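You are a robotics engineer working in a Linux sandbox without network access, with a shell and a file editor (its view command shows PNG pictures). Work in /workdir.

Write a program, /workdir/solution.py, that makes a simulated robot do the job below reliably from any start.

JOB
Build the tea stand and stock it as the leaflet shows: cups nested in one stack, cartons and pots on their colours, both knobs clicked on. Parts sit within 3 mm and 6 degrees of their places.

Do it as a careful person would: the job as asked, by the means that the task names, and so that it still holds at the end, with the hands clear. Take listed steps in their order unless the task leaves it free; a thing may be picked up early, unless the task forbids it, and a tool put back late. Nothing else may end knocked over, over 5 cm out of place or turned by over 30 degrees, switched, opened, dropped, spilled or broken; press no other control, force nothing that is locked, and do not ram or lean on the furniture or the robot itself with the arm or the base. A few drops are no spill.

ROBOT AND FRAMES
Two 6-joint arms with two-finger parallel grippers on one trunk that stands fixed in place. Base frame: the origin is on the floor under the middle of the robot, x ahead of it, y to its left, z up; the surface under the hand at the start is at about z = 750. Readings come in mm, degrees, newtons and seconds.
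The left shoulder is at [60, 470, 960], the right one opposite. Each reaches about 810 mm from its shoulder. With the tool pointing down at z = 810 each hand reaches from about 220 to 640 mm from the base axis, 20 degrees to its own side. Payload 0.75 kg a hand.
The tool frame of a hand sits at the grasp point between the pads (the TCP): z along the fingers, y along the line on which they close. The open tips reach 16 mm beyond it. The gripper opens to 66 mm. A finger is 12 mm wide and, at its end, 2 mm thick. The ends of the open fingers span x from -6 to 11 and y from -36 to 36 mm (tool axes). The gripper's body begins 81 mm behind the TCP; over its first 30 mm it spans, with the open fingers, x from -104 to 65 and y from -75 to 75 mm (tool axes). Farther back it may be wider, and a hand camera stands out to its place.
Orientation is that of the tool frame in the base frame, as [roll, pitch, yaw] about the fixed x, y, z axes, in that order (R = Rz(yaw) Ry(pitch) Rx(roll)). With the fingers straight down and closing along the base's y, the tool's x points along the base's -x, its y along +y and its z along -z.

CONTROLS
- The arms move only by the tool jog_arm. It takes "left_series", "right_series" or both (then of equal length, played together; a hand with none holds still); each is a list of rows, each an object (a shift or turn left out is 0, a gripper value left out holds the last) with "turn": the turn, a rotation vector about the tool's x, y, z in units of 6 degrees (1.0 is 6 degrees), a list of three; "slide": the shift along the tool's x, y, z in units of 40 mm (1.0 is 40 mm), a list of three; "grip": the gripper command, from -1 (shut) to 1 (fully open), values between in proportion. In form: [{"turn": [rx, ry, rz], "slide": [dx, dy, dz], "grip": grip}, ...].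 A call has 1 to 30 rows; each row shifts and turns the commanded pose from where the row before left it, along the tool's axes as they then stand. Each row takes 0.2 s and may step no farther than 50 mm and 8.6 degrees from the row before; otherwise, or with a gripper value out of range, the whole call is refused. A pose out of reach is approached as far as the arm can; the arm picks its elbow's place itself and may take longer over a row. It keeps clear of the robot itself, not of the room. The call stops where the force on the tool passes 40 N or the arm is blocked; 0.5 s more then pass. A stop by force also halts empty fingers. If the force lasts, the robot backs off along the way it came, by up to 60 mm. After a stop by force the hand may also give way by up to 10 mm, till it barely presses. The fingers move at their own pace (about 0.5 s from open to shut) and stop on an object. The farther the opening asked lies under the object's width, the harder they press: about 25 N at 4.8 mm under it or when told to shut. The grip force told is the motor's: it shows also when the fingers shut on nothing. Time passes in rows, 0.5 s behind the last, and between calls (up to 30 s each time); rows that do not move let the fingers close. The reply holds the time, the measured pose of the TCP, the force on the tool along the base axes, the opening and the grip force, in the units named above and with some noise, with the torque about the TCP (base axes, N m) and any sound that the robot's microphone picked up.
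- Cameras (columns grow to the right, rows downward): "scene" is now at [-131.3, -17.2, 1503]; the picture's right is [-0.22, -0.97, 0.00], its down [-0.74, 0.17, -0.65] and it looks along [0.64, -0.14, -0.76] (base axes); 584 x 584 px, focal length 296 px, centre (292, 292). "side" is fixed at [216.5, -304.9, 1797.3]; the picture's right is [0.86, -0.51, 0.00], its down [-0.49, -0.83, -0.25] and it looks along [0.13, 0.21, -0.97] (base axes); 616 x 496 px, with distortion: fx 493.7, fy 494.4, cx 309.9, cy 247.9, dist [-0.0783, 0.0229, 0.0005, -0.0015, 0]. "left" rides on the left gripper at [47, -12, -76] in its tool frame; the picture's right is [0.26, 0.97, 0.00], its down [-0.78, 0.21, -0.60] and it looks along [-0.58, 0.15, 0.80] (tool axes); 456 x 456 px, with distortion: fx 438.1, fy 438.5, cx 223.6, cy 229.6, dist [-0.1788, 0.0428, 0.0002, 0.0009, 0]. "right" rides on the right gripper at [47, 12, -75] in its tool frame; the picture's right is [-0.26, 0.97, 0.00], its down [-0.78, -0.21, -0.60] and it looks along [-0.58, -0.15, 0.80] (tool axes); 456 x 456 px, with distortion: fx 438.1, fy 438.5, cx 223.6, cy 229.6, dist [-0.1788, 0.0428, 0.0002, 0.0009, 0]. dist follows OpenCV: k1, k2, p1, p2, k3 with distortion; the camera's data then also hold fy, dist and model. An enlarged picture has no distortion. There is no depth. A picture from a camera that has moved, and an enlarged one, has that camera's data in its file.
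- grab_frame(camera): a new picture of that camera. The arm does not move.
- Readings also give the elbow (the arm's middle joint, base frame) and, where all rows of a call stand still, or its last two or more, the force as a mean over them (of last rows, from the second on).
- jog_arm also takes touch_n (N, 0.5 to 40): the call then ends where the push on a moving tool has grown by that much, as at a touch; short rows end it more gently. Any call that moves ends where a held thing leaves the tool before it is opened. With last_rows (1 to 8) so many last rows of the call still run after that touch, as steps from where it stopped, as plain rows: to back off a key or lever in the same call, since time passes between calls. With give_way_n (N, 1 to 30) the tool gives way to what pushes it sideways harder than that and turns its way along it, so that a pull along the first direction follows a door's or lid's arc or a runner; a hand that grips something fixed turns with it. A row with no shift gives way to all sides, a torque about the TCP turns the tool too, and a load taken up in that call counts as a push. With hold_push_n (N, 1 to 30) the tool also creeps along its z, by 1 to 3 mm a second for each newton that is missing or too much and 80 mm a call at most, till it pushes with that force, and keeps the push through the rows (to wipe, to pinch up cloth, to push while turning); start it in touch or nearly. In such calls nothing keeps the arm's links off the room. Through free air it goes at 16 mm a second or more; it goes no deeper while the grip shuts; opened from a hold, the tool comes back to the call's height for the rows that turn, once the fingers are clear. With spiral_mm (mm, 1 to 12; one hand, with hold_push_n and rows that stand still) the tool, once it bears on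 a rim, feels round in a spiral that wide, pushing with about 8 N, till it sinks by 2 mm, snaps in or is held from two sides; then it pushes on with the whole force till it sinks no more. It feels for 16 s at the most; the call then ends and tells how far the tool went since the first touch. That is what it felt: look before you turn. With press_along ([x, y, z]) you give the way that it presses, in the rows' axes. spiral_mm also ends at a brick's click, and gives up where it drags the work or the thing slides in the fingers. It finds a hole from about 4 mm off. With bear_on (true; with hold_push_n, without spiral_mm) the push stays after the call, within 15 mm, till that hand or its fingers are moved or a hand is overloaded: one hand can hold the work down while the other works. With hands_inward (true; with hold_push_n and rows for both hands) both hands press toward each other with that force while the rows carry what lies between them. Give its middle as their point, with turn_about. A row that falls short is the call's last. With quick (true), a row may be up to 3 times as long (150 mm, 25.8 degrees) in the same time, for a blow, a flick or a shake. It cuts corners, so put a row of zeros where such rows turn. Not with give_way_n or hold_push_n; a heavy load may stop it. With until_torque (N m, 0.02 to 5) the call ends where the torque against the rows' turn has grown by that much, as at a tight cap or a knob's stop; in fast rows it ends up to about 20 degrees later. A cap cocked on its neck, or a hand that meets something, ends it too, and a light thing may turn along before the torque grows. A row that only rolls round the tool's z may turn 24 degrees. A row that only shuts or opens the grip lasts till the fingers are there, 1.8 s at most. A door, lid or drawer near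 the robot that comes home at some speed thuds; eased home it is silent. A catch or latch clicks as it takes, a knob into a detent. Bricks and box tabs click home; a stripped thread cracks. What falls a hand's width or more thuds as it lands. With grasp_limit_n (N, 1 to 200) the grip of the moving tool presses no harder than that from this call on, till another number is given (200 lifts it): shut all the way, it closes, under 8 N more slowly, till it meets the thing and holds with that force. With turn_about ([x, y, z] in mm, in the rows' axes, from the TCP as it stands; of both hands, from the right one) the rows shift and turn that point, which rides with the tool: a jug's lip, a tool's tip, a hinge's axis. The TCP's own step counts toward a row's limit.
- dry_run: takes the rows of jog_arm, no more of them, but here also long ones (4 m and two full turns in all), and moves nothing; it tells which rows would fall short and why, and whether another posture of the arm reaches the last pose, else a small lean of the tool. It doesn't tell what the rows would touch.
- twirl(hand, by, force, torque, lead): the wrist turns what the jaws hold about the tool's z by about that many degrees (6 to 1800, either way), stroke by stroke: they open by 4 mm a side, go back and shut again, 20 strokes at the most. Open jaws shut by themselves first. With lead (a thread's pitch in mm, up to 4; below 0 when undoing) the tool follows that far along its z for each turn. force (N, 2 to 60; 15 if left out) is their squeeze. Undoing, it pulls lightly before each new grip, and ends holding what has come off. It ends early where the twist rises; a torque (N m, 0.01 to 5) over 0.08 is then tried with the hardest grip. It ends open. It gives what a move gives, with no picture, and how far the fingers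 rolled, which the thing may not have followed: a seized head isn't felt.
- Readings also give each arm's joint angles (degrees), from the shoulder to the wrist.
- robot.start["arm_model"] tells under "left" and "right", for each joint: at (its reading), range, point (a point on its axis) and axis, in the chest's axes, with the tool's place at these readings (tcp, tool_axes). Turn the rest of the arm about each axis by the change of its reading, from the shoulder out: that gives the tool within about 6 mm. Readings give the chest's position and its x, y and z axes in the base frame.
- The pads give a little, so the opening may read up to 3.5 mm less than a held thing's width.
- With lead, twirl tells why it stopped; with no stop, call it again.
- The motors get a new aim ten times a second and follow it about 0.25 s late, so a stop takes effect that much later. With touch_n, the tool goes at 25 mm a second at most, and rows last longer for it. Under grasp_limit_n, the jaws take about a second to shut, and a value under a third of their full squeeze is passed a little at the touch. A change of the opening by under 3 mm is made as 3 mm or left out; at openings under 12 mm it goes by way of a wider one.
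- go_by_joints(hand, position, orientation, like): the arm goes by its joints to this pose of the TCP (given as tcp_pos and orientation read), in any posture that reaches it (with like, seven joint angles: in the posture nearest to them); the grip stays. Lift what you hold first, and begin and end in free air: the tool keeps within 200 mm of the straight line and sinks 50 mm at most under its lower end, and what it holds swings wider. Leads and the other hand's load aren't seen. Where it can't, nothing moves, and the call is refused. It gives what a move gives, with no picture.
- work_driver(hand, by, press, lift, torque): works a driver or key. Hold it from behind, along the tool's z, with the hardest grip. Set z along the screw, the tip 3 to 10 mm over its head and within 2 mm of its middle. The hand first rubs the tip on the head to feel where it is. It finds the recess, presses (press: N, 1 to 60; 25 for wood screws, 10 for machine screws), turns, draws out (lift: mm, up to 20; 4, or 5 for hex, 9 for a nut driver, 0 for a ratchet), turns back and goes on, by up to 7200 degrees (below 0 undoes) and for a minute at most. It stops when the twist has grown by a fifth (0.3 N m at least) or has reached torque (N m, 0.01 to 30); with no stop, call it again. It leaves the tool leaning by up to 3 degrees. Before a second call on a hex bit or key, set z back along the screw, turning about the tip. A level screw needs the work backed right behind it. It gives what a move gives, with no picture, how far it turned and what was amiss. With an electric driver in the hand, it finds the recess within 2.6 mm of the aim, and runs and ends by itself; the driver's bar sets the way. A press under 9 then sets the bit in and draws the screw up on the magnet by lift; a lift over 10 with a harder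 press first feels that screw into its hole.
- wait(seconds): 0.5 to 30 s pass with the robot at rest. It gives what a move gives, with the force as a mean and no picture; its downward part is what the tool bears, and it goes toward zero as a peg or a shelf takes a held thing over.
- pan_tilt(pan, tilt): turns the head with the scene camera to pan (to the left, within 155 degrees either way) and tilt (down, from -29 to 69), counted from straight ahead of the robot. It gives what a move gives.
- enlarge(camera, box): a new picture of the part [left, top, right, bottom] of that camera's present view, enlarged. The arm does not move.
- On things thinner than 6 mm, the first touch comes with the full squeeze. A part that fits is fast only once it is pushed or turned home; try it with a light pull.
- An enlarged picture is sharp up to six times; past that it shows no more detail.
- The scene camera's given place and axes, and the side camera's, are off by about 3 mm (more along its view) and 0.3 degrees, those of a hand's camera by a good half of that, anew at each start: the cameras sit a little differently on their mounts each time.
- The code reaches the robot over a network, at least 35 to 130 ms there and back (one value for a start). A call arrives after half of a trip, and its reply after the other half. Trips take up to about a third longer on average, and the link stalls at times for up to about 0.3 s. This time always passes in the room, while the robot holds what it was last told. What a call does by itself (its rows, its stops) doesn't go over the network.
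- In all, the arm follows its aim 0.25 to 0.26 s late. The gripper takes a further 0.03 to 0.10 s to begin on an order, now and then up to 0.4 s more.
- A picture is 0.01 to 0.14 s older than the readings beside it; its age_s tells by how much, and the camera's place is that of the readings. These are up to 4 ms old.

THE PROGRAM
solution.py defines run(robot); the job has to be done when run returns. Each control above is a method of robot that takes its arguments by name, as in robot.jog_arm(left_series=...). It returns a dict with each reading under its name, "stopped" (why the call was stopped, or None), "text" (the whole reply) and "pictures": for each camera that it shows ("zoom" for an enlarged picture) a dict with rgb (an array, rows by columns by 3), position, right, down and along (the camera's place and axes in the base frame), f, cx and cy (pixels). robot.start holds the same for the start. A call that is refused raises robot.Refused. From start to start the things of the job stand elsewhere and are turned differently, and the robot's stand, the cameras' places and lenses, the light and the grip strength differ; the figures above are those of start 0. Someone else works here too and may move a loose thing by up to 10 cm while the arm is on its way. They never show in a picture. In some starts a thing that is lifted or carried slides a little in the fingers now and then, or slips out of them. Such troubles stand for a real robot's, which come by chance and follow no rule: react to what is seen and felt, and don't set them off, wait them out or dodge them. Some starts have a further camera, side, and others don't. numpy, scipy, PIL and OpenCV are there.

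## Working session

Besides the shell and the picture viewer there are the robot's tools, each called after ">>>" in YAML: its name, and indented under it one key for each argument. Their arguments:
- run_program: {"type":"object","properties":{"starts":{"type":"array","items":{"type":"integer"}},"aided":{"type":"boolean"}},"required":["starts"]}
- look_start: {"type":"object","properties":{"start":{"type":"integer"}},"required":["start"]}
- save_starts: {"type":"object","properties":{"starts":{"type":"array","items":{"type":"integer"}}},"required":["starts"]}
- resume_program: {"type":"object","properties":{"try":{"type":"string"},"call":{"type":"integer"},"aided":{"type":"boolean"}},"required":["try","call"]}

Start 0 reads:
time_s: 0.0
left_tcp_pos: [285.9, 39.7, 1041.7]
left_orientation: [178.8, -0.7, 179.7]
left_contact_force: [0.8, -0.9, -0.1]
left_ft_torque: [-0.07, -0.02, 0.0]
left_gripper_width: 66.0
left_finger_force: 0.0
left_joint angles: [62.3, 28.2, 0.0, 53.2, 0.1, 100.0, 61.9]
left_elbow: [150.1, 298.1, 1196.0]
right_tcp_pos: [330.3, -256.0, 1049.9]
right_orientation: [-179.3, -0.8, -179.8]
right_contact_force: [-0.6, 0.3, -0.2]
right_ft_torque: [0.01, 0.01, -0.01]
right_gripper_width: 66.0
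right_finger_force: 0.1
right_joint angles: [38.4, -2.0, 0.0, 94.4, 0.0, 88.8, 38.1]
right_elbow: [97.9, -440.1, 1261.9]
chest position: [-0.2, 0.0, 959.8]
chest axes: [[1.0, 0.0, 0.0], [0.0, 1.0, 0.0], [0.0, 0.0, 1.0]]
head pan, tilt: [-12.8, 49.4]
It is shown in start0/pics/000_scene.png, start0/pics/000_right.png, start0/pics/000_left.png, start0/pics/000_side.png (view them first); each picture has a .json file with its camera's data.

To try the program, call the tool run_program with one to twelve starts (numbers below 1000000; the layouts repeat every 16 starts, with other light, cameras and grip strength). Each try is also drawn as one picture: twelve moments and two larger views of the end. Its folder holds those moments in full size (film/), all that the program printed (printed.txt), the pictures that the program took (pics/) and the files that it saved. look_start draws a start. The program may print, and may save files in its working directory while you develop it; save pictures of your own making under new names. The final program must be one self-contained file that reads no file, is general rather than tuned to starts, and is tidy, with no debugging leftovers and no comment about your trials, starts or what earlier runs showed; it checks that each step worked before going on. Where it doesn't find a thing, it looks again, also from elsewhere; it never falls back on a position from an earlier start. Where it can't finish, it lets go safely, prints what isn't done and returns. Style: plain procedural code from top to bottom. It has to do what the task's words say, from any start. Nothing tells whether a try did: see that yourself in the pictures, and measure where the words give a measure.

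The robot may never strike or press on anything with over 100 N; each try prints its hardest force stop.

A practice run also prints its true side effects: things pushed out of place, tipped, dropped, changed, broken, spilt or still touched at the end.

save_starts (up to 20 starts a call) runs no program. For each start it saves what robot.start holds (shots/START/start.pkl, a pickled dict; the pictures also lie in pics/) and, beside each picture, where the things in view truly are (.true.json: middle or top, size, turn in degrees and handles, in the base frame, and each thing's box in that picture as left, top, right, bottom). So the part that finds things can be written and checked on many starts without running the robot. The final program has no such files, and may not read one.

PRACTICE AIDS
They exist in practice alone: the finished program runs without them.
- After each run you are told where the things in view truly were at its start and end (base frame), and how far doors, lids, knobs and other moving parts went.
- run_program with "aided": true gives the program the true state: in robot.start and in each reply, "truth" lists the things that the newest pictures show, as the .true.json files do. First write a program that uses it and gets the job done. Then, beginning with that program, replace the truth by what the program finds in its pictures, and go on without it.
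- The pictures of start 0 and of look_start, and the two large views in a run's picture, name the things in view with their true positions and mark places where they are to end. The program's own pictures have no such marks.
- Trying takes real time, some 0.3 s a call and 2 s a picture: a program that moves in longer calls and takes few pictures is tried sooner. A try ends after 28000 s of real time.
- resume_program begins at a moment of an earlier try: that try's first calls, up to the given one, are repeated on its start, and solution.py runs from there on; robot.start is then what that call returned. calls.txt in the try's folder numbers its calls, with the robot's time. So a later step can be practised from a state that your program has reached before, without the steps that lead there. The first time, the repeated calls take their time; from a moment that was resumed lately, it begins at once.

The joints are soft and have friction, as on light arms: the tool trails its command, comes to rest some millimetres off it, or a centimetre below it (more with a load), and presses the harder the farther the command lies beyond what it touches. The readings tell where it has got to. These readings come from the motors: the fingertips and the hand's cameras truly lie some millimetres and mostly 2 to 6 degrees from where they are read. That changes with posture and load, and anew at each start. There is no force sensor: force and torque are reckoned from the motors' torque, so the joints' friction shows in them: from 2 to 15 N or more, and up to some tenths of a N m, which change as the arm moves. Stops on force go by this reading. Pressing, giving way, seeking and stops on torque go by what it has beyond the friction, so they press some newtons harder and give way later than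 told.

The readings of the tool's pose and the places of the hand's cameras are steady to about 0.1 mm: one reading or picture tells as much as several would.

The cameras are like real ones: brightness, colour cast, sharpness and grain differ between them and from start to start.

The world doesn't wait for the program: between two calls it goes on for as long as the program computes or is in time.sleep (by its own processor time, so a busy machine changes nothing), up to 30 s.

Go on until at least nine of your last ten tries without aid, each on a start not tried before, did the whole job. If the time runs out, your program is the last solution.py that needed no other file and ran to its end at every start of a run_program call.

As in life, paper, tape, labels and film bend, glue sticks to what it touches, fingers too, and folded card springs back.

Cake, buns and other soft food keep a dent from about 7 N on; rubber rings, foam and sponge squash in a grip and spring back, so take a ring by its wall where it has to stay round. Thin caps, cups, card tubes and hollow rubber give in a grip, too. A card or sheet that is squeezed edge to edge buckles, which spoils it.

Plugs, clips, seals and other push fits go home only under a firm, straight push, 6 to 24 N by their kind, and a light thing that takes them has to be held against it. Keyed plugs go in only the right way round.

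```bash
cd /workdir; ls -laR . | head -50; nproc; free -g; python3 -c "import numpy, scipy, cv2, PIL; print(numpy.__version__, scipy.__version__, cv2.__version__, PIL.__version__)"; python3 --version
```

```text
.:
total 16
drwxr-xr-x  4 agent agent 4096 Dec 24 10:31 .
drwxr-xr-x 22 root  root  4096 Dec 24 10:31 ..
drwxr-xr-x  2 agent agent 4096 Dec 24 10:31 pics
drwxr-xr-x  3 agent agent 4096 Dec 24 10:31 start0

./pics:
total 8
drwxr-xr-x 2 agent agent 4096 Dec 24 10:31 .
drwxr-xr-x 4 agent agent 4096 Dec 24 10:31 ..

./start0:
total 12
drwxr-xr-x 3 agent agent 4096 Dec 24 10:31 .
drwxr-xr-x 4 agent agent 4096 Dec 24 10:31 ..
drwxr-xr-x 2 agent agent 4096 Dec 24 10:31 pics

./start0/pics:
total 1408
drwxr-xr-x 2 agent agent   4096 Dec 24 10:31 .
drwxr-xr-x 3 agent agent   4096 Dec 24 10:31 ..
-rw-r--r-- 1 agent agent    269 Jan  1  1970 000_left.json
-rw-r--r-- 1 agent agent 294367 Jan  1  1970 000_left.png
-rw-r--r-- 1 agent agent    276 Jan  1  1970 000_right.json
-rw-r--r-- 1 agent agent 255685 Jan  1  1970 000_right.png
-rw-r--r-- 1 agent agent    197 Jan  1  1970 000_scene.json
-rw-r--r-- 1 agent agent 408616 Jan  1  1970 000_scene.png
-rw-r--r-- 1 agent agent    274 Jan  1  1970 000_side.json
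-rw-r--r-- 1 agent agent 451159 Jan  1  1970 000_side.png
2
               total        used        free      shared  buff/cache   available
Mem:               3           0           3           0           0           3
Swap:              0           0           0
2.3.5 1.16.1 4.12.0 12.3.0
Python 3.13.15
```

View /workdir/start0/pics/000_scene.png

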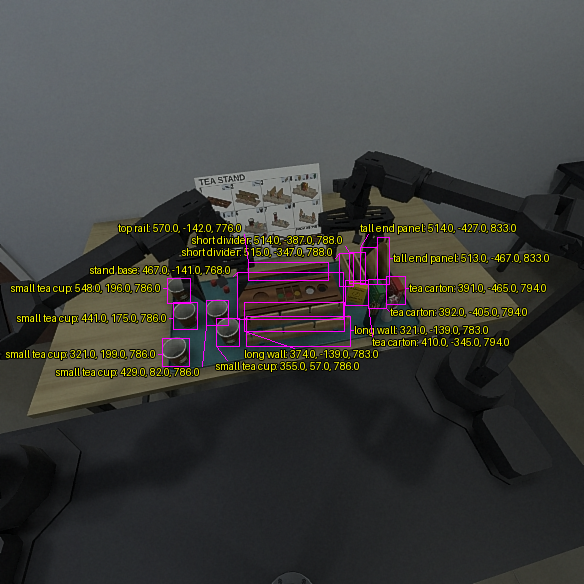

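View /workdir/start0/pics/000_side.png

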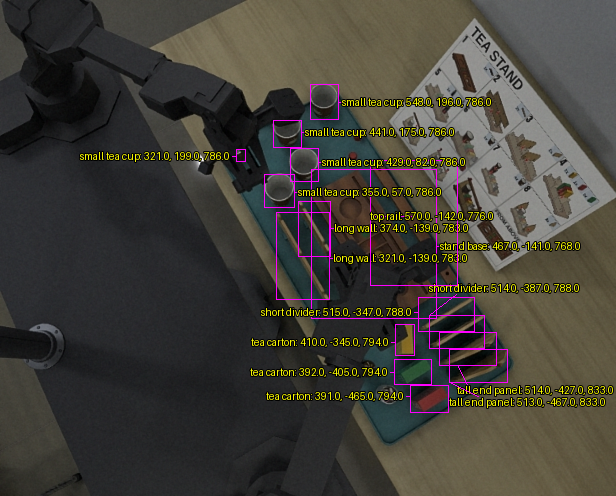

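View /workdir/start0/pics/000_left.png

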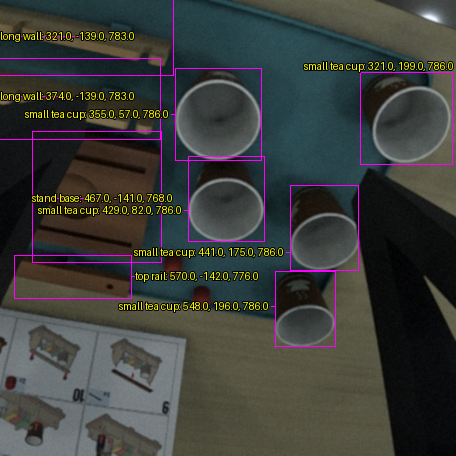

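View /workdir/start0/pics/000_right.png

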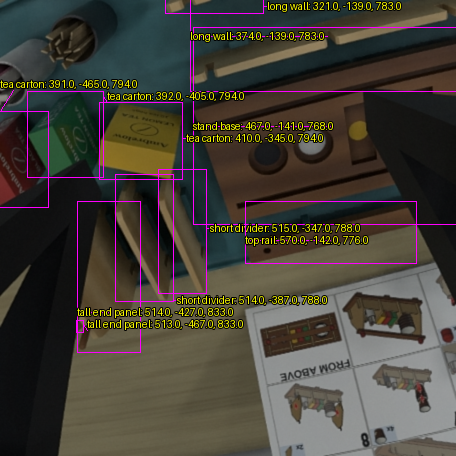

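>>> save_starts:
  starts: [0,1,2,3,4,5,6,7,8,9,10,11,12,13,14,15]

```text
shots/0: start.pkl, pics/000_scene.true.json, pics/000_right.true.json, pics/000_left.true.json, pics/000_side.true.json
shots/1: start.pkl, pics/000_scene.true.json, pics/000_right.true.json, pics/000_left.true.json, pics/000_side.true.json
shots/2: start.pkl, pics/000_scene.true.json, pics/000_right.true.json, pics/000_left.true.json, pics/000_side.true.json
shots/3: start.pkl, pics/000_scene.true.json, pics/000_right.true.json, pics/000_left.true.json, pics/000_side.true.json
shots/4: start.pkl, pics/000_scene.true.json, pics/000_right.true.json, pics/000_left.true.json, pics/000_side.true.json
shots/5: start.pkl, pics/000_scene.true.json, pics/000_right.true.json, pics/000_left.true.json, pics/000_side.true.json
shots/6: start.pkl, pics/000_scene.true.json, pics/000_right.true.json, pics/000_left.true.json, pics/000_side.true.json
shots/7: start.pkl, pics/000_scene.true.json, pics/000_right.true.json, pics/000_left.true.json, pics/000_side.true.json
shots/8: start.pkl, pics/000_scene.true.json, pics/000_right.true.json, pics/000_left.true.json, pics/000_side.true.json
shots/9: start.pkl, pics/000_scene.true.json, pics/000_right.true.json, pics/000_left.true.json, pics/000_side.true.json
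shots/10: start.pkl, pics/000_scene.true.json, pics/000_right.true.json, pics/000_left.true.json, pics/000_side.true.json
shots/11: start.pkl, pics/000_scene.true.json, pics/000_right.true.json, pics/000_left.true.json, pics/000_side.true.json
shots/12: start.pkl, pics/000_scene.true.json, pics/000_right.true.json, pics/000_left.true.json, pics/000_side.true.json
shots/13: start.pkl, pics/000_scene.true.json, pics/000_right.true.json, pics/000_left.true.json, pics/000_side.true.json
shots/14: start.pkl, pics/000_scene.true.json, pics/000_right.true.json, pics/000_left.true.json, pics/000_side.true.json
shots/15: start.pkl, pics/000_scene.true.json, pics/000_right.true.json, pics/000_left.true.json, pics/000_side.true.json
```

```bash
cd /workdir; cat start0/pics/*.json; echo; ls -R shots | head -40
```

```text
{"position": [238.5, 26.7, 1117.8], "right": [-0.2512, 0.9677, 0.022], "down": [0.7836, 0.19, 0.5914], "along": [0.5681, 0.1657, -0.806], "f": 438.1, "cx": 223.6, "cy": 229.6, "fy": 438.5, "dist": [-0.1788, 0.0428, 0.0002, 0.0009, 0], "model": "radial", "age_s": 0.029}{"position": [283.6, -244.1, 1125.5], "right": [0.2517, 0.9677, -0.0162], "down": [0.7851, -0.1944, 0.5881], "along": [0.566, -0.1607, -0.8086], "f": 438.1, "cx": 223.6, "cy": 229.6, "fy": 438.5, "dist": [-0.1788, 0.0428, 0.0002, 0.0009, 0], "model": "radial", "age_s": 0.046}{"position": [-131.3, -17.2, 1503.0], "right": [-0.2223, -0.975, 0.0], "down": [-0.7397, 0.1686, -0.6514], "along": [0.6351, -0.1448, -0.7587], "f": 296.0, "cx": 292.0, "cy": 292.0, "age_s": 0.054}{"position": [216.5, -304.9, 1797.3], "right": [0.8602, -0.5099, 0.0], "down": [-0.4941, -0.8335, -0.2471], "along": [0.126, 0.2126, -0.969], "f": 493.7, "cx": 309.9, "cy": 247.9, "fy": 494.4, "dist": [-0.0783, 0.0229, 0.0005, -0.0015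, 0], "model": "radial", "age_s": 0.041}
shots:
0
1
10
11
12
13
14
15
2
3
4
5
6
7
8
9

shots/0:
pics
start.pkl

shots/0/pics:
000_left.json
000_left.png
000_left.true.json
000_right.json
000_right.png
000_right.true.json
000_scene.json
000_scene.png
000_scene.true.json
000_side.json
000_side.png
000_side.true.json

shots/1:
pics
start.pkl
```

```bash
cd /workdir; cat shots/0/pics/000_scene.true.json; echo; python3 -c "
import pickle
s=pickle.load(open('shots/0/start.pkl','rb'))
for k,v in s.items():
    if k=='pictures':
        for c,p in v.items(): print(c,{a:(b.shape if a=='rgb' else b) for a,b in p.items()})
    else: print(k,repr(v))
"
```

```text
{"time_s": 0.0, "things": [{"name": "stand base", "centre": [467.0, -141.0, 768.0], "size": [320.0, 120.0, 26.0], "yaw": -91.0, "tilt": 0, "foot_top_z": [755.0, 781.0], "box": [237, 272, 343, 319]}, {"name": "long wall", "centre": [374.0, -139.0, 783.0], "size": [300.0, 6.0, 56.0], "yaw": -91.0, "tilt": 0, "foot_top_z": [755.0, 811.0], "box": [244, 302, 344, 331]}, {"name": "long wall", "centre": [321.0, -139.0, 783.0], "size": [300.0, 6.0, 56.0], "yaw": -91.0, "tilt": 0, "foot_top_z": [755.0, 811.0], "box": [246, 316, 350, 346]}, {"name": "short divider", "centre": [515.0, -347.0, 788.0], "size": [6.0, 116.0, 66.0], "yaw": -91.0, "tilt": 0, "foot_top_z": [755.0, 821.0], "box": [339, 253, 353, 286]}, {"name": "short divider", "centre": [514.0, -387.0, 788.0], "size": [6.0, 116.0, 66.0], "yaw": -91.0, "tilt": 0, "foot_top_z": [755.0, 821.0], "box": [349, 252, 365, 283]}, {"name": "tall end panel", "centre": [514.0, -427.0, 833.0], "size": [6.0, 116.0, 157.0], "yaw": -91.0, "tilt": 0, "foot_top_z": [755.0, 912.0], "box": [360, 247, 377, 284]}, {"name": "tall end panel", "centre": [513.0, -467.0, 833.0], "size": [6.0, 116.0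, 157.0], "yaw": -91.0, "tilt": 0, "foot_top_z": [755.0, 912.0], "box": [377, 237, 389, 284]}, {"name": "top rail", "centre": [570.0, -142.0, 776.0], "size": [310.0, 24.0, 10.0], "yaw": -91.0, "tilt": 0, "foot_top_z": [771.0, 781.0], "box": [248, 262, 328, 280]}, {"name": "small tea cup", "centre": [321.0, 199.0, 786.0], "size": [61.0, 61.0, 62.0], "yaw": -145.0, "tilt": 0, "foot_top_z": [755.0, 817.0], "box": [162, 338, 189, 366]}, {"name": "small tea cup", "centre": [441.0, 175.0, 786.0], "size": [61.0, 61.0, 62.0], "yaw": -91.0, "tilt": 0, "foot_top_z": [755.0, 817.0], "box": [173, 302, 197, 329]}, {"name": "small tea cup", "centre": [548.0, 196.0, 786.0], "size": [61.0, 61.0, 62.0], "yaw": 22.0, "tilt": 0, "foot_top_z": [755.0, 817.0], "box": [167, 278, 190, 303]}, {"name": "small tea cup", "centre": [355.0, 57.0, 786.0], "size": [61.0, 61.0, 62.0], "yaw": 1.0, "tilt": 0, "foot_top_z": [755.0, 817.0], "box": [216, 318, 239, 346]}, {"name": "small tea cup", "centre": [429.0, 82.0, 786.0], "size": [61.0, 61.0, 62.0], "yaw": -91.0, "tilt": 0, "foot_top_z": [755.0, 817.0], "box": [206, 300, 228, 325]}, {"name": "tea carton", "centre": [392.0, -405.0, 794.0], "size": [22.0, 56.0, 78.0], "yaw": -91.0, "tilt": 0, "foot_top_z": [755.0, 833.0], "box": [368, 279, 386, 308]}, {"name": "tea carton", "centre": [391.0, -465.0, 794.0], "size": [22.0, 56.0, 78.0], "yaw": -91.0, "tilt": 0, "foot_top_z": [755.0, 833.0], "box": [386, 276, 405, 304]}, {"name": "tea carton", "centre": [410.0, -345.0, 794.0], "size": [22.0, 56.0, 78.0], "yaw": 149.0, "tilt": 0, "foot_top_z": [755.0, 833.0], "box": [345, 280, 368, 305]}]}
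stopped None
text 'time_s: 0.0\nleft_tcp_pos: [285.9, 39.7, 1041.7]\nleft_orientation: [178.8, -0.7, 179.7]\nleft_contact_force: [0.8, -0.9, -0.1]\nleft_ft_torque: [-0.07, -0.02, 0.0]\nleft_gripper_width: 66.0\nleft_finger_force: 0.0\nleft_joint angles: [62.3, 28.2, 0.0, 53.2, 0.1, 100.0, 61.9]\nleft_elbow: [150.1, 298.1, 1196.0]\nright_tcp_pos: [330.3, -256.0, 1049.9]\nright_orientation: [-179.3, -0.8, -179.8]\nright_contact_force: [-0.6, 0.3, -0.2]\nright_ft_torque: [0.01, 0.01, -0.01]\nright_gripper_width: 66.0\nright_finger_force: 0.1\nright_joint angles: [38.4, -2.0, 0.0, 94.4, 0.0, 88.8, 38.1]\nright_elbow: [97.9, -440.1, 1261.9]\nchest position: [-0.2, 0.0, 959.8]\nchest axes: [[1.0, 0.0, 0.0], [0.0, 1.0, 0.0], [0.0, 0.0, 1.0]]\nhead pan, tilt: [-12.8, 49.4]'
time_s 0.0
left_tcp_pos [285.9, 39.7, 1041.7]
left_orientation [178.8, -0.7, 179.7]
left_contact_force [0.8, -0.9, -0.1]
left_ft_torque [-0.07, -0.02, 0.0]
left_gripper_width 66.0
left_finger_force 0.0
left_joint angles [62.3, 28.2, 0.0, 53.2, 0.1, 100.0, 61.9]
left_elbow [150.1, 298.1, 1196.0]
right_tcp_pos [330.3, -256.0, 1049.9]
right_orientation [-179.3, -0.8, -179.8]
right_contact_force [-0.6, 0.3, -0.2]
right_ft_torque [0.01, 0.01, -0.01]
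right_gripper_width 66.0
right_finger_force 0.1
right_joint angles [38.4, -2.0, 0.0, 94.4, 0.0, 88.8, 38.1]
right_elbow [97.9, -440.1, 1261.9]
chest position [-0.2, 0.0, 959.8]
chest axes [[1.0, 0.0, 0.0], [0.0, 1.0, 0.0], [0.0, 0.0, 1.0]]
head pan, tilt [-12.8, 49.4]
scene {'position': array([-131.3,  -17.2, 1503. ]), 'right': array([-0.2223, -0.975 ,  0.    ]), 'down': array([-0.7397,  0.1686, -0.6514]), 'along': array([ 0.6351, -0.1448, -0.7587]), 'f': 296.0, 'cx': 292.0, 'cy': 292.0, 'age_s': 0.054, 'rgb': (584, 584, 3)}
right {'position': array([ 283.6, -244.1, 1125.5]), 'right': array([ 0.2517,  0.9677, -0.0162]), 'down': array([ 0.7851, -0.1944,  0.5881]), 'along': array([ 0.566 , -0.1607, -0.8086]), 'f': 438.1, 'cx': 223.6, 'cy': 229.6, 'fy': 438.5, 'dist': array([-0.1788,  0.0428,  0.0002,  0.0009,  0.    ]), 'model': 'radial', 'age_s': 0.046, 'rgb': (456, 456, 3)}
left {'position': array([ 238.5,   26.7, 1117.8]), 'right': array([-0.2512,  0.9677,  0.022 ]), 'down': array([0.7836, 0.19  , 0.5914]), 'along': array([ 0.5681,  0.1657, -0.806 ]), 'f': 438.1, 'cx': 223.6, 'cy': 229.6, 'fy': 438.5, 'dist': array([-0.1788,  0.0428,  0.0002,  0.0009,  0.    ]), 'model': 'radial', 'age_s': 0.029, 'rgb': (456, 456, 3)}
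side {'position': array([ 216.5, -304.9, 1797.3]), 'right': array([ 0.8602, -0.5099,  0.    ]), 'down': array([-0.4941, -0.8335, -0.2471]), 'along': array([ 0.126 ,  0.2126, -0.969 ]), 'f': 493.7, 'cx': 309.9, 'cy': 247.9, 'fy': 494.4, 'dist': array([-0.0783,  0.0229,  0.0005, -0.0015,  0.    ]), 'model': 'radial', 'age_s': 0.041, 'rgb': (496, 616, 3)}
arm_model {'left': {'at': [62.28, 28.16, 0.0, 53.19, 0.08, 100.02, 61.92], 'range': [[-175.0, 175.0], [-104.0, 70.0], [0.0, 0.0], [2.0, 178.0], [-175.0, 175.0], [-105.0, 126.0], [-175.0, 175.0]], 'point': [[60.0, 470.0, -48.1], [60.0, 470.0, 0.0], [60.0, 470.0, 0.0], [150.3, 298.2, 236.4], [242.3, 123.2, 266.5], [288.3, 35.7, 281.5], [287.0, 37.8, 176.8]], 'axis': [[0.0, 0.0, -1.0], [0.8852, 0.4652, 0.0], [0.0, 0.0, 0.0], [0.8852, 0.4652, 0.0], [-0.4599, 0.8751, -0.1504], [0.8853, 0.465, -0.0014], [0.0123, -0.0205, 0.9997]], 'slides': [False, False, False, False, False, False, False], 'tcp': [285.9, 39.8, 81.8], 'tool_axes': [[-0.9999, 0.0055, 0.0116], [0.0058, 0.9998, 0.0204], [-0.0115, 0.0204, -0.9997]]}, 'right': {'at': [38.39, -2.05, 0.0, 94.37, -0.02, 88.79, 38.13], 'range': [[-175.0, 175.0], [-104.0, 70.0], [0.0, 0.0], [2.0, 178.0], [-175.0, 175.0], [-105.0, 126.0], [-175.0, 175.0]], 'point': [[60.0, -470.0, -48.0], [60.0, -470.0, 0.0], [60.0, -470.0, 0.0], [98.3, -439.7, 301.9], [254.9, -315.6, 293.8], [333.2, -253.5, 289.8], [331.6, -254.8, 185.0]], 'axis': [[0.0, 0.0, 1.0], [-0.6211, 0.7838, 0.0], [0.0, 0.0, 0.0], [-0.6211, 0.7838, 0.0], [0.7831, 0.6205, -0.0406], [-0.6211, 0.7838, -0.0004], [-0.015, -0.0124, -0.9998]], 'slides': [False, False, False, False, False, False, False], 'tcp': [330.3, -256.0, 90.1], 'tool_axes': [[-0.9999, -0.0036, 0.0142], [-0.0038, 0.9999, -0.0123], [-0.0142, -0.0124, -0.9998]]}}
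```

```bash
cd /workdir; mkdir -p tmp; python3 -c "
from PIL import Image
import numpy as np
ims=[]
W=Image.new('RGB',(4*480,4*300))
for i in range(16):
    im=Image.open(f'shots/{i}/pics/000_scene.png').convert('RGB')
    print(i,im.size)
    w,h=im.size
    c=im.crop((int(w*.15),int(h*.22),int(w*.85),int(h*.22+w*.7*300/480))).resize((480,300),Image.LANCZOS)
    W.paste(c,((i%4)*480,(i//4)*300))
W.save('tmp/all.png')
"
```

```text
0 (584, 584)
1 (584, 584)
2 (584, 584)
3 (584, 584)
4 (584, 584)
5 (584, 584)
6 (584, 584)
7 (584, 584)
8 (584, 584)
9 (584, 584)
10 (584, 584)
11 (584, 584)
12 (584, 584)
13 (584, 584)
14 (584, 584)
15 (584, 584)
```

View /workdir/tmp/all.png

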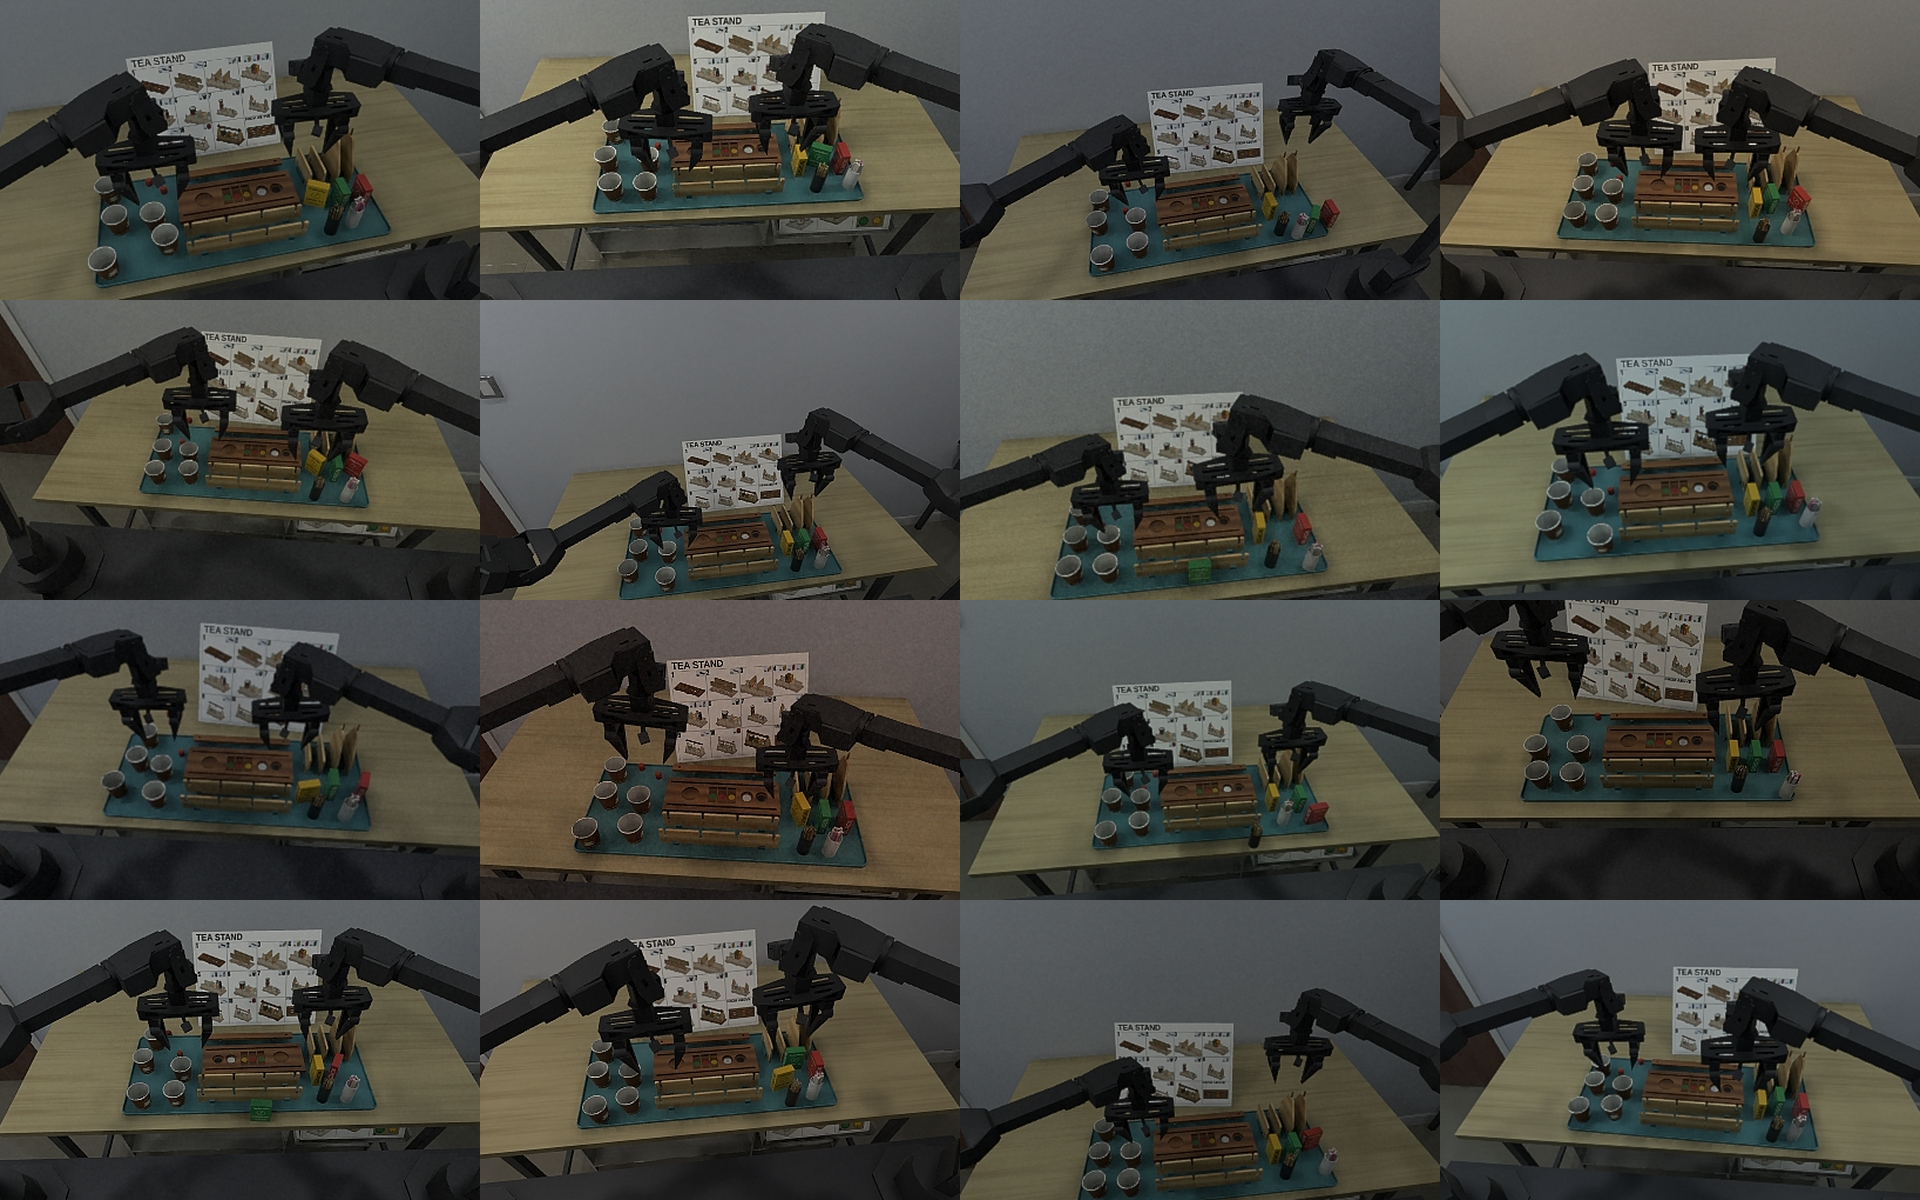

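```bash
cd /workdir; python3 -c "
import json,glob,pickle
for i in range(16):
    T={}
    for f in glob.glob(f'shots/{i}/pics/*.true.json'):
        for t in json.load(open(f))['things']:
            T[(t['name'],tuple(t['centre']))]=t
    s=pickle.load(open(f'shots/{i}/start.pkl','rb'))
    print('---',i,list(s['pictures']),s['pictures']['scene']['position'],s['pictures']['scene']['f'],s['pictures']['left']['f'],s['pictures']['left']['rgb'].shape, s['chest position'], s['arm_model']['left']['point'][1])
    print('; '.join(f\"{k[0].split()[-1]} {int(k[1][0])},{int(k[1][1])},{int(k[1][2])} y{int(t['yaw'])}\" for k,t in sorted(T.items())))
print(set(k for t in T.values() for k in t))
"
```

```text
--- 0 ['scene', 'right', 'left', 'side'] [-131.3  -17.2 1503. ] 296.0 438.1 (456, 456, 3) [-0.2, 0.0, 959.8] [60.0, 470.0, 0.0]
wall 321,-139,783 y-91; wall 374,-139,783 y-91; divider 514,-387,788 y-91; divider 515,-347,788 y-91; cup 321,199,786 y-145; cup 355,57,786 y1; cup 429,82,786 y-91; cup 441,175,786 y-91; cup 548,196,786 y22; base 467,-141,768 y-91; panel 513,-467,833 y-91; panel 514,-427,833 y-91; carton 391,-465,794 y-91; carton 392,-405,794 y-91; carton 410,-345,794 y149; rail 570,-142,776 y-91
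--- 1 ['scene', 'right', 'left', 'side'] [-133.    -3.5 1498.1] 282.2 438.1 (456, 456, 3) [0.0, -0.1, 959.9] [60.0, 470.0, 0.0]
wall 420,-51,783 y-89; wall 473,-50,783 y-89; divider 620,-293,788 y-89; divider 620,-253,788 y-89; cup 428,172,786 y-89; cup 432,265,786 y-89; cup 523,173,786 y-89; cup 534,293,786 y-93; cup 653,290,786 y34; base 566,-49,768 y-89; panel 620,-333,833 y-89; panel 621,-373,833 y-89; carton 498,-255,794 y-89; carton 499,-375,794 y-89; carton 513,-317,794 y-26; rail 669,-48,776 y-89
--- 2 ['scene', 'right', 'left', 'side'] [-128.9  -14.9 1506.1] 242.9 438.1 (456, 456, 3) [0.0, 0.0, 960.1] [60.0, 470.0, 0.0]
wall 335,-142,783 y-90; wall 388,-142,783 y-90; divider 533,-387,788 y-90; divider 533,-347,788 y-90; cup 319,178,786 y171; cup 345,80,786 y-90; cup 440,80,786 y-90; cup 450,200,786 y152; cup 542,196,786 y6; base 481,-142,768 y-90; panel 534,-467,833 y-90; panel 534,-427,833 y-90; carton 336,-462,794 y58; carton 350,-526,789 y-91; carton 411,-347,794 y-90; rail 584,-141,776 y-90
--- 3 ['scene', 'right', 'left', 'side'] [-131.3    3.6 1500.4] 250.1 438.1 (456, 456, 3) [0.0, 0.0, 960.2] [60.0, 470.0, 0.0]
wall 325,12,783 y-89; wall 378,13,783 y-89; divider 524,-231,788 y-89; divider 524,-191,788 y-89; cup 333,234,786 y-89; cup 337,327,786 y-89; cup 428,235,786 y-89; cup 437,328,786 y-89; cup 539,340,786 y78; base 471,13,768 y-89; panel 524,-271,833 y-89; panel 525,-311,833 y-89; carton 402,-192,794 y-89; carton 417,-323,794 y116; carton 420,-241,794 y98; rail 574,14,776 y-89
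--- 4 ['scene', 'right', 'left', 'side'] [-135.6    5.7 1495. ] 232.9 438.1 (456, 456, 3) [-0.0, 0.0, 960.0] [60.0, 470.0, 0.0]
wall 388,10,783 y-90; wall 441,10,783 y-90; divider 585,-235,788 y-90; divider 585,-195,788 y-90; cup 403,325,786 y-90; cup 412,218,786 y105; cup 493,232,786 y-90; cup 503,325,786 y-90; cup 632,348,786 y-171; base 534,10,768 y-90; panel 585,-315,833 y-90; panel 585,-275,833 y-90; carton 463,-255,794 y-90; carton 479,-322,794 y141; carton 482,-192,794 y135; rail 637,10,776 y-90
--- 5 ['scene', 'right', 'left', 'side'] [-122.4  -13.1 1517.7] 222.3 438.1 (456, 456, 3) [0.1, -0.0, 959.9] [60.0, 470.0, 0.0]
wall 370,-134,783 y-91; wall 423,-135,783 y-91; divider 561,-384,788 y-91; divider 562,-344,788 y-91; cup 363,84,786 y170; cup 412,204,786 y165; cup 470,79,786 y51; cup 493,178,786 y-91; cup 607,189,786 y53; base 516,-138,768 y-91; panel 559,-464,833 y-91; panel 560,-424,833 y-91; carton 437,-461,794 y-91; carton 438,-401,794 y-91; carton 440,-341,794 y-91; rail 619,-140,776 y-91
--- 6 ['scene', 'right', 'left', 'side'] [-126.4  -10.5 1508.9] 268.5 438.1 (456, 456, 3) [0.0, -0.1, 960.0] [60.0, 470.0, 0.0]
wall 333,-44,783 y-91; wall 386,-44,783 y-91; divider 528,-291,788 y-91; divider 528,-251,788 y-91; cup 346,178,786 y-91; cup 352,271,786 y-91; cup 441,177,786 y-91; cup 452,270,786 y-91; cup 552,269,786 y-91; base 479,-45,768 y-91; panel 527,-371,833 y-91; panel 528,-331,833 y-91; carton 304,-60,794 y178; carton 405,-370,794 y-91; carton 423,-247,794 y83; rail 582,-46,776 y-91
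--- 7 ['scene', 'right', 'left', 'side'] [-130.5   -6.9 1501.9] 282.7 438.1 (456, 456, 3) [-0.1, 0.1, 960.0] [60.0, 470.0, 0.0]
wall 338,-40,783 y-90; wall 391,-40,783 y-90; divider 535,-285,788 y-90; divider 535,-245,788 y-90; cup 323,154,786 y1; cup 376,288,786 y56; cup 443,182,786 y-90; cup 475,276,786 y80; cup 571,280,786 y129; base 484,-40,768 y-90; panel 535,-365,833 y-90; panel 535,-325,833 y-90; carton 413,-365,794 y-90; carton 413,-305,794 y-90; carton 413,-245,794 y-90; rail 587,-40,776 y-90
--- 8 ['scene', 'right', 'left', 'side'] [-135.3    4.4 1495.3] 260.9 438.1 (456, 456, 3) [-0.2, -0.0, 960.1] [60.0, 470.0, 0.0]
wall 317,43,783 y-90; wall 370,42,783 y-90; divider 513,-203,788 y-90; divider 513,-163,788 y-90; cup 328,265,786 y-90; cup 356,384,786 y-61; cup 423,264,786 y-90; cup 453,343,786 y81; cup 552,336,786 y-87; base 463,42,768 y-90; panel 513,-283,833 y-90; panel 513,-243,833 y-90; carton 363,-153,794 y-167; carton 388,-305,794 y-108; carton 391,-223,794 y-90; rail 566,41,776 y-90
--- 9 ['scene', 'right', 'left', 'side'] [-129.1    4.7 1503.7] 287.2 438.1 (456, 456, 3) [-0.1, -0.0, 959.8] [60.0, 470.0, 0.0]
wall 338,37,783 y-90; wall 391,37,783 y-90; divider 535,-207,788 y-90; divider 535,-167,788 y-90; cup 328,368,786 y17; cup 348,259,786 y-90; cup 443,260,786 y-90; cup 453,353,786 y-90; cup 553,353,786 y-90; base 484,38,768 y-90; panel 535,-287,833 y-90; panel 535,-247,833 y-90; carton 413,-288,794 y-90; carton 413,-228,794 y-90; carton 434,-172,794 y-72; rail 587,38,776 y-90
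--- 10 ['scene', 'right', 'left', 'side'] [-128.5   -6.7 1504.9] 243.6 438.1 (456, 456, 3) [0.1, 0.1, 960.1] [60.0, 470.0, 0.0]
wall 388,-90,783 y-90; wall 441,-90,783 y-90; divider 585,-335,788 y-90; divider 585,-295,788 y-90; cup 371,228,786 y-56; cup 398,132,786 y-90; cup 493,132,786 y-90; cup 503,225,786 y-90; cup 602,193,786 y-73; base 534,-90,768 y-90; panel 585,-415,833 y-90; panel 585,-375,833 y-90; carton 387,-416,794 y8; carton 450,-380,794 y90; carton 463,-295,794 y-90; rail 637,-90,776 y-90
--- 11 ['scene', 'right', 'left', 'side'] [-1.3840e+02  1.0000e-01  1.4917e+03] 271.2 438.1 (456, 456, 3) [0.1, -0.0, 959.9] [60.0, 470.0, 0.0]
wall 338,60,783 y-90; wall 391,60,783 y-90; divider 535,-185,788 y-90; divider 535,-145,788 y-90; cup 348,282,786 y-90; cup 353,375,786 y-90; cup 443,282,786 y-90; cup 445,401,786 y-87; cup 565,354,786 y74; base 484,60,768 y-90; panel 535,-265,833 y-90; panel 535,-225,833 y-90; carton 413,-265,794 y-90; carton 413,-205,794 y-90; carton 413,-145,794 y-90; rail 587,60,776 y-90
--- 12 ['scene', 'right', 'left', 'side'] [-133.7   -2.  1497.3] 260.7 438.1 (456, 456, 3) [-0.0, -0.1, 960.1] [60.0, 470.0, 0.0]
wall 388,-40,783 y-90; wall 441,-40,783 y-90; divider 585,-285,788 y-90; divider 585,-245,788 y-90; cup 383,273,786 y52; cup 389,174,786 y5; cup 481,162,786 y16; cup 519,282,786 y-166; cup 618,263,786 y-81; base 533,-56,768 y91; panel 585,-365,833 y-90; panel 585,-325,833 y-90; carton 326,-68,789 y-5; carton 463,-245,794 y-90; carton 469,-301,794 y-118; rail 637,-40,776 y-90
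--- 13 ['scene', 'right', 'left', 'side'] [-132.9   -8.3 1498.6] 265.5 438.1 (456, 456, 3) [-0.0, 0.1, 959.9] [60.0, 470.0, 0.0]
wall 388,-32,783 y-90; wall 441,-32,783 y-90; divider 585,-277,788 y-90; divider 585,-237,788 y-90; cup 376,274,786 y-123; cup 398,190,786 y-90; cup 493,190,786 y-90; cup 503,283,786 y-90; cup 603,283,786 y-90; base 534,-32,768 y-90; panel 585,-357,833 y-90; panel 585,-317,833 y-90; carton 429,-249,794 y-167; carton 463,-357,794 y-90; carton 502,-302,794 y-180; rail 637,-32,776 y-90
--- 14 ['scene', 'right', 'left', 'side'] [-123.8  -10.3 1513.8] 249.3 438.1 (456, 456, 3) [0.2, -0.0, 959.8] [60.0, 470.0, 0.0]
wall 319,-90,783 y-91; wall 372,-90,783 y-91; divider 512,-337,788 y-91; divider 513,-297,788 y-91; cup 332,132,786 y-91; cup 338,225,786 y-91; cup 427,131,786 y-91; cup 438,224,786 y-91; cup 538,222,786 y-91; base 465,-92,768 y-91; panel 511,-417,833 y-91; panel 511,-377,833 y-91; carton 390,-356,794 y-91; carton 391,-296,794 y-91; carton 414,-423,794 y-168; rail 568,-93,776 y-91
--- 15 ['scene', 'right', 'left', 'side'] [-129.5    5.9 1503.2] 251.6 438.1 (456, 456, 3) [-0.1, -0.2, 960.1] [60.0, 470.0, 0.0]
wall 372,19,783 y-92; wall 425,17,783 y-92; divider 562,-231,788 y-92; divider 564,-191,788 y-92; cup 387,349,786 y97; cup 401,253,786 y14; cup 483,238,786 y-92; cup 496,331,786 y-92; cup 579,331,786 y-81; base 518,15,768 y-92; panel 560,-311,833 y-92; panel 561,-271,833 y-92; carton 438,-308,794 y-92; carton 442,-188,794 y-92; carton 458,-243,794 y-91; rail 621,12,776 y-92
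{'size', 'foot_top_z', 'tilt', 'yaw', 'name', 'box', 'centre'}
```

```bash
cd /workdir; cat > solution.py <<'EOF'
import numpy as np, pickle
from PIL import Image
def run(robot):
    s=robot.start
    print([k for k in dir(robot) if not k.startswith('_')])
    # raise both arms outwards
    r=robot.jog_arm(left_series=[{"slide":[0,1,-0.1]}]*7, right_series=[{"slide":[0,-1,-0.1]}]*6+[{}])
    print(r['text']); print(r.keys(), r['pictures'].keys())
    r=robot.grab_frame(camera='scene')
    print(r['text']); print(r.keys(), r['pictures'].keys())
    for box in ([190,155,330,245],[190,155,260,225],[255,155,325,225],[195,185,265,255],[255,185,325,255],[230,250,350,350],[320,220,420,340],[150,260,260,370]):
        r=robot.enlarge(camera='scene',box=box)
        p=r['pictures']['zoom']
        print({a:(b.shape if a=='rgb' else b) for a,b in p.items()})
    print(r['text'])
    r=robot.enlarge(camera='side',box=[380,10,616,280])
    r=robot.enlarge(camera='side',box=[310,150,470,330])
    print(r.get('truth'))
EOF
```

```text
(no output)
```

>>> run_program:
  starts: [0]
  aided: true

```text
start 0: the program ran to its end; ended at 3 s after 12 calls; force stops 0; side effects: none; picture: runs/002_start0/film.png
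truly, at the start (base frame, mm): stand base middle [467.0, -141.0, 768.0], turned -91.0 degrees; long wall middle [374.0, -139.0, 783.0], turned -91.0 degrees; long wall middle [321.0, -139.0, 783.0], turned -91.0 degrees; short divider middle [515.0, -347.0, 788.0], turned -91.0 degrees; short divider middle [514.0, -387.0, 788.0], turned -91.0 degrees; tall end panel middle [514.0, -427.0, 833.0], turned -91.0 degrees; tall end panel middle [513.0, -467.0, 833.0], turned -91.0 degrees; top rail middle [570.0, -142.0, 776.0], turned -91.0 degrees; small tea cup middle [321.0, 199.0, 786.0], turned -145.0 degrees; small tea cup middle [441.0, 175.0, 786.0], turned -91.0 degrees; small tea cup middle [548.0, 196.0, 786.0], turned 22.0 degrees; small tea cup middle [355.0, 57.0, 786.0], turned 1.0 degrees; small tea cup middle [429.0, 82.0, 786.0], turned -91.0 degrees; tea carton middle [392.0, -405.0, 794.0], turned -91.0 degrees; tea carton middle [391.0, -465.0, 794.0], turned -91.0 degrees; tea carton middle [410.0, -345.0, 794.0], turned 149.0 degrees
truly, at the end (base frame, mm): stand base middle [467.0, -141.0, 768.0], turned -91.0 degrees; long wall middle [374.0, -139.0, 783.0], turned -91.0 degrees; long wall middle [321.0, -139.0, 783.0], turned -91.0 degrees; short divider middle [515.0, -347.0, 788.0], turned -91.0 degrees; short divider middle [514.0, -387.0, 788.0], turned -91.0 degrees; tall end panel middle [514.0, -427.0, 833.0], turned -91.0 degrees; tall end panel middle [513.0, -467.0, 833.0], turned -91.0 degrees; top rail middle [570.0, -142.0, 776.0], turned -91.0 degrees; small tea cup middle [321.0, 199.0, 786.0], turned -145.0 degrees; small tea cup middle [441.0, 175.0, 786.0], turned -91.0 degrees; small tea cup middle [548.0, 196.0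, 786.0], turned 22.0 degrees; small tea cup middle [355.0, 57.0, 786.0], turned 1.0 degrees; small tea cup middle [429.0, 82.0, 786.0], turned -91.0 degrees; tea carton middle [392.0, -405.0, 794.0], turned -91.0 degrees; tea carton middle [391.0, -465.0, 794.0], turned -91.0 degrees; tea carton middle [410.0, -345.0, 794.0], turned 149.0 degrees
0.    ]), 'down': array([-0.7397,  0.1686, -0.6514]), 'along': array([ 0.6351, -0.1448, -0.7587]), 'f': 1571.7, 'cx': 753.9, 'cy': 169.9, 'age_s': 0.055, 'rgb': (584, 584, 3)}
5.31 times; it has an f, cx and cy of its own
[{'name': 'stand base', 'centre': [467.0, -141.0, 768.0], 'size': [320.0, 120.0, 26.0], 'yaw': -91.0, 'tilt': 0, 'foot_top_z': [755.0, 781.0]}, {'name': 'long wall', 'centre': [374.0, -139.0, 783.0], 'size': [300.0, 6.0, 56.0], 'yaw': -91.0, 'tilt': 0, 'foot_top_z': [755.0, 811.0]}, {'name': 'long wall', 'centre': [321.0, -139.0, 783.0], 'size': [300.0, 6.0, 56.0], 'yaw': -91.0, 'tilt': 0, 'foot_top_z': [755.0, 811.0]}, {'name': 'short divider', 'centre': [515.0, -347.0, 788.0], 'size': [6.0, 116.0, 66.0], 'yaw': -91.0, 'tilt': 0, 'foot_top_z': [755.0, 821.0]}, {'name': 'short divider', 'centre': [514.0, -387.0, 788.0], 'size': [6.0, 116.0, 66.0], 'yaw': -91.0, 'tilt': 0, 'foot_top_z': [755.0, 821.0]}, {'name': 'tall end panel', 'centre': [514.0, -427.0, 833.0], 'size': [6.0, 116.0, 157.0], 'yaw': -91.0, 'tilt': 0, 'foot_top_z': [755.0, 912.0]}, {'name': 'tall end panel', 'centre': [513.0, -467.0, 833.0], 'size': [6.0, 116.0, 157.0], 'yaw': -91.0, 'tilt': 0, 'foot_top_z': [755.0, 912.0]}, {'name': 'top rail', 'centre': [570.0, -142.0, 776.0], 'size': [310.0, 24.0, 10.0], 'yaw': -91.0, 'tilt': 0, 'foot_top_z': [771.0, 781.0]}, {'name': 'small tea cup', 'centre': [321.0, 199.0, 786.0], 'size': [61.0, 61.0, 62.0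], 'yaw': -145.0, 'tilt': 0, 'foot_top_z': [755.0, 817.0]}, {'name': 'small tea cup', 'centre': [441.0, 175.0, 786.0], 'size': [61.0, 61.0, 62.0], 'yaw': -91.0, 'tilt': 0, 'foot_top_z': [755.0, 817.0]}, {'name': 'small tea cup', 'centre': [548.0, 196.0, 786.0], 'size': [61.0, 61.0, 62.0], 'yaw': 22.0, 'tilt': 0, 'foot_top_z': [755.0, 817.0]}, {'name': 'small tea cup', 'centre': [355.0, 57.0, 786.0], 'size': [61.0, 61.0, 62.0], 'yaw': 1.0, 'tilt': 0, 'foot_top_z': [755.0, 817.0]}, {'name': 'small tea cup', 'centre': [429.0, 82.0, 786.0], 'size': [61.0, 61.0, 62.0], 'yaw': -91.0, 'tilt': 0, 'foot_top_z': [755.0, 817.0]}, {'name': 'tea carton', 'centre': [392.0, -405.0, 794.0], 'size': [22.0, 56.0, 78.0], 'yaw': -91.0, 'tilt': 0, 'foot_top_z': [755.0, 833.0]}, {'name': 'tea carton', 'centre': [391.0, -465.0, 794.0], 'size': [22.0, 56.0, 78.0], 'yaw': -91.0, 'tilt': 0, 'foot_top_z': [755.0, 833.0]}, {'name': 'tea carton', 'centre': [410.0, -345.0, 794.0], 'size': [22.0, 56.0, 78.0], 'yaw': 149.0, 'tilt': 0, 'foot_top_z': [755.0, 833.0]}]
```

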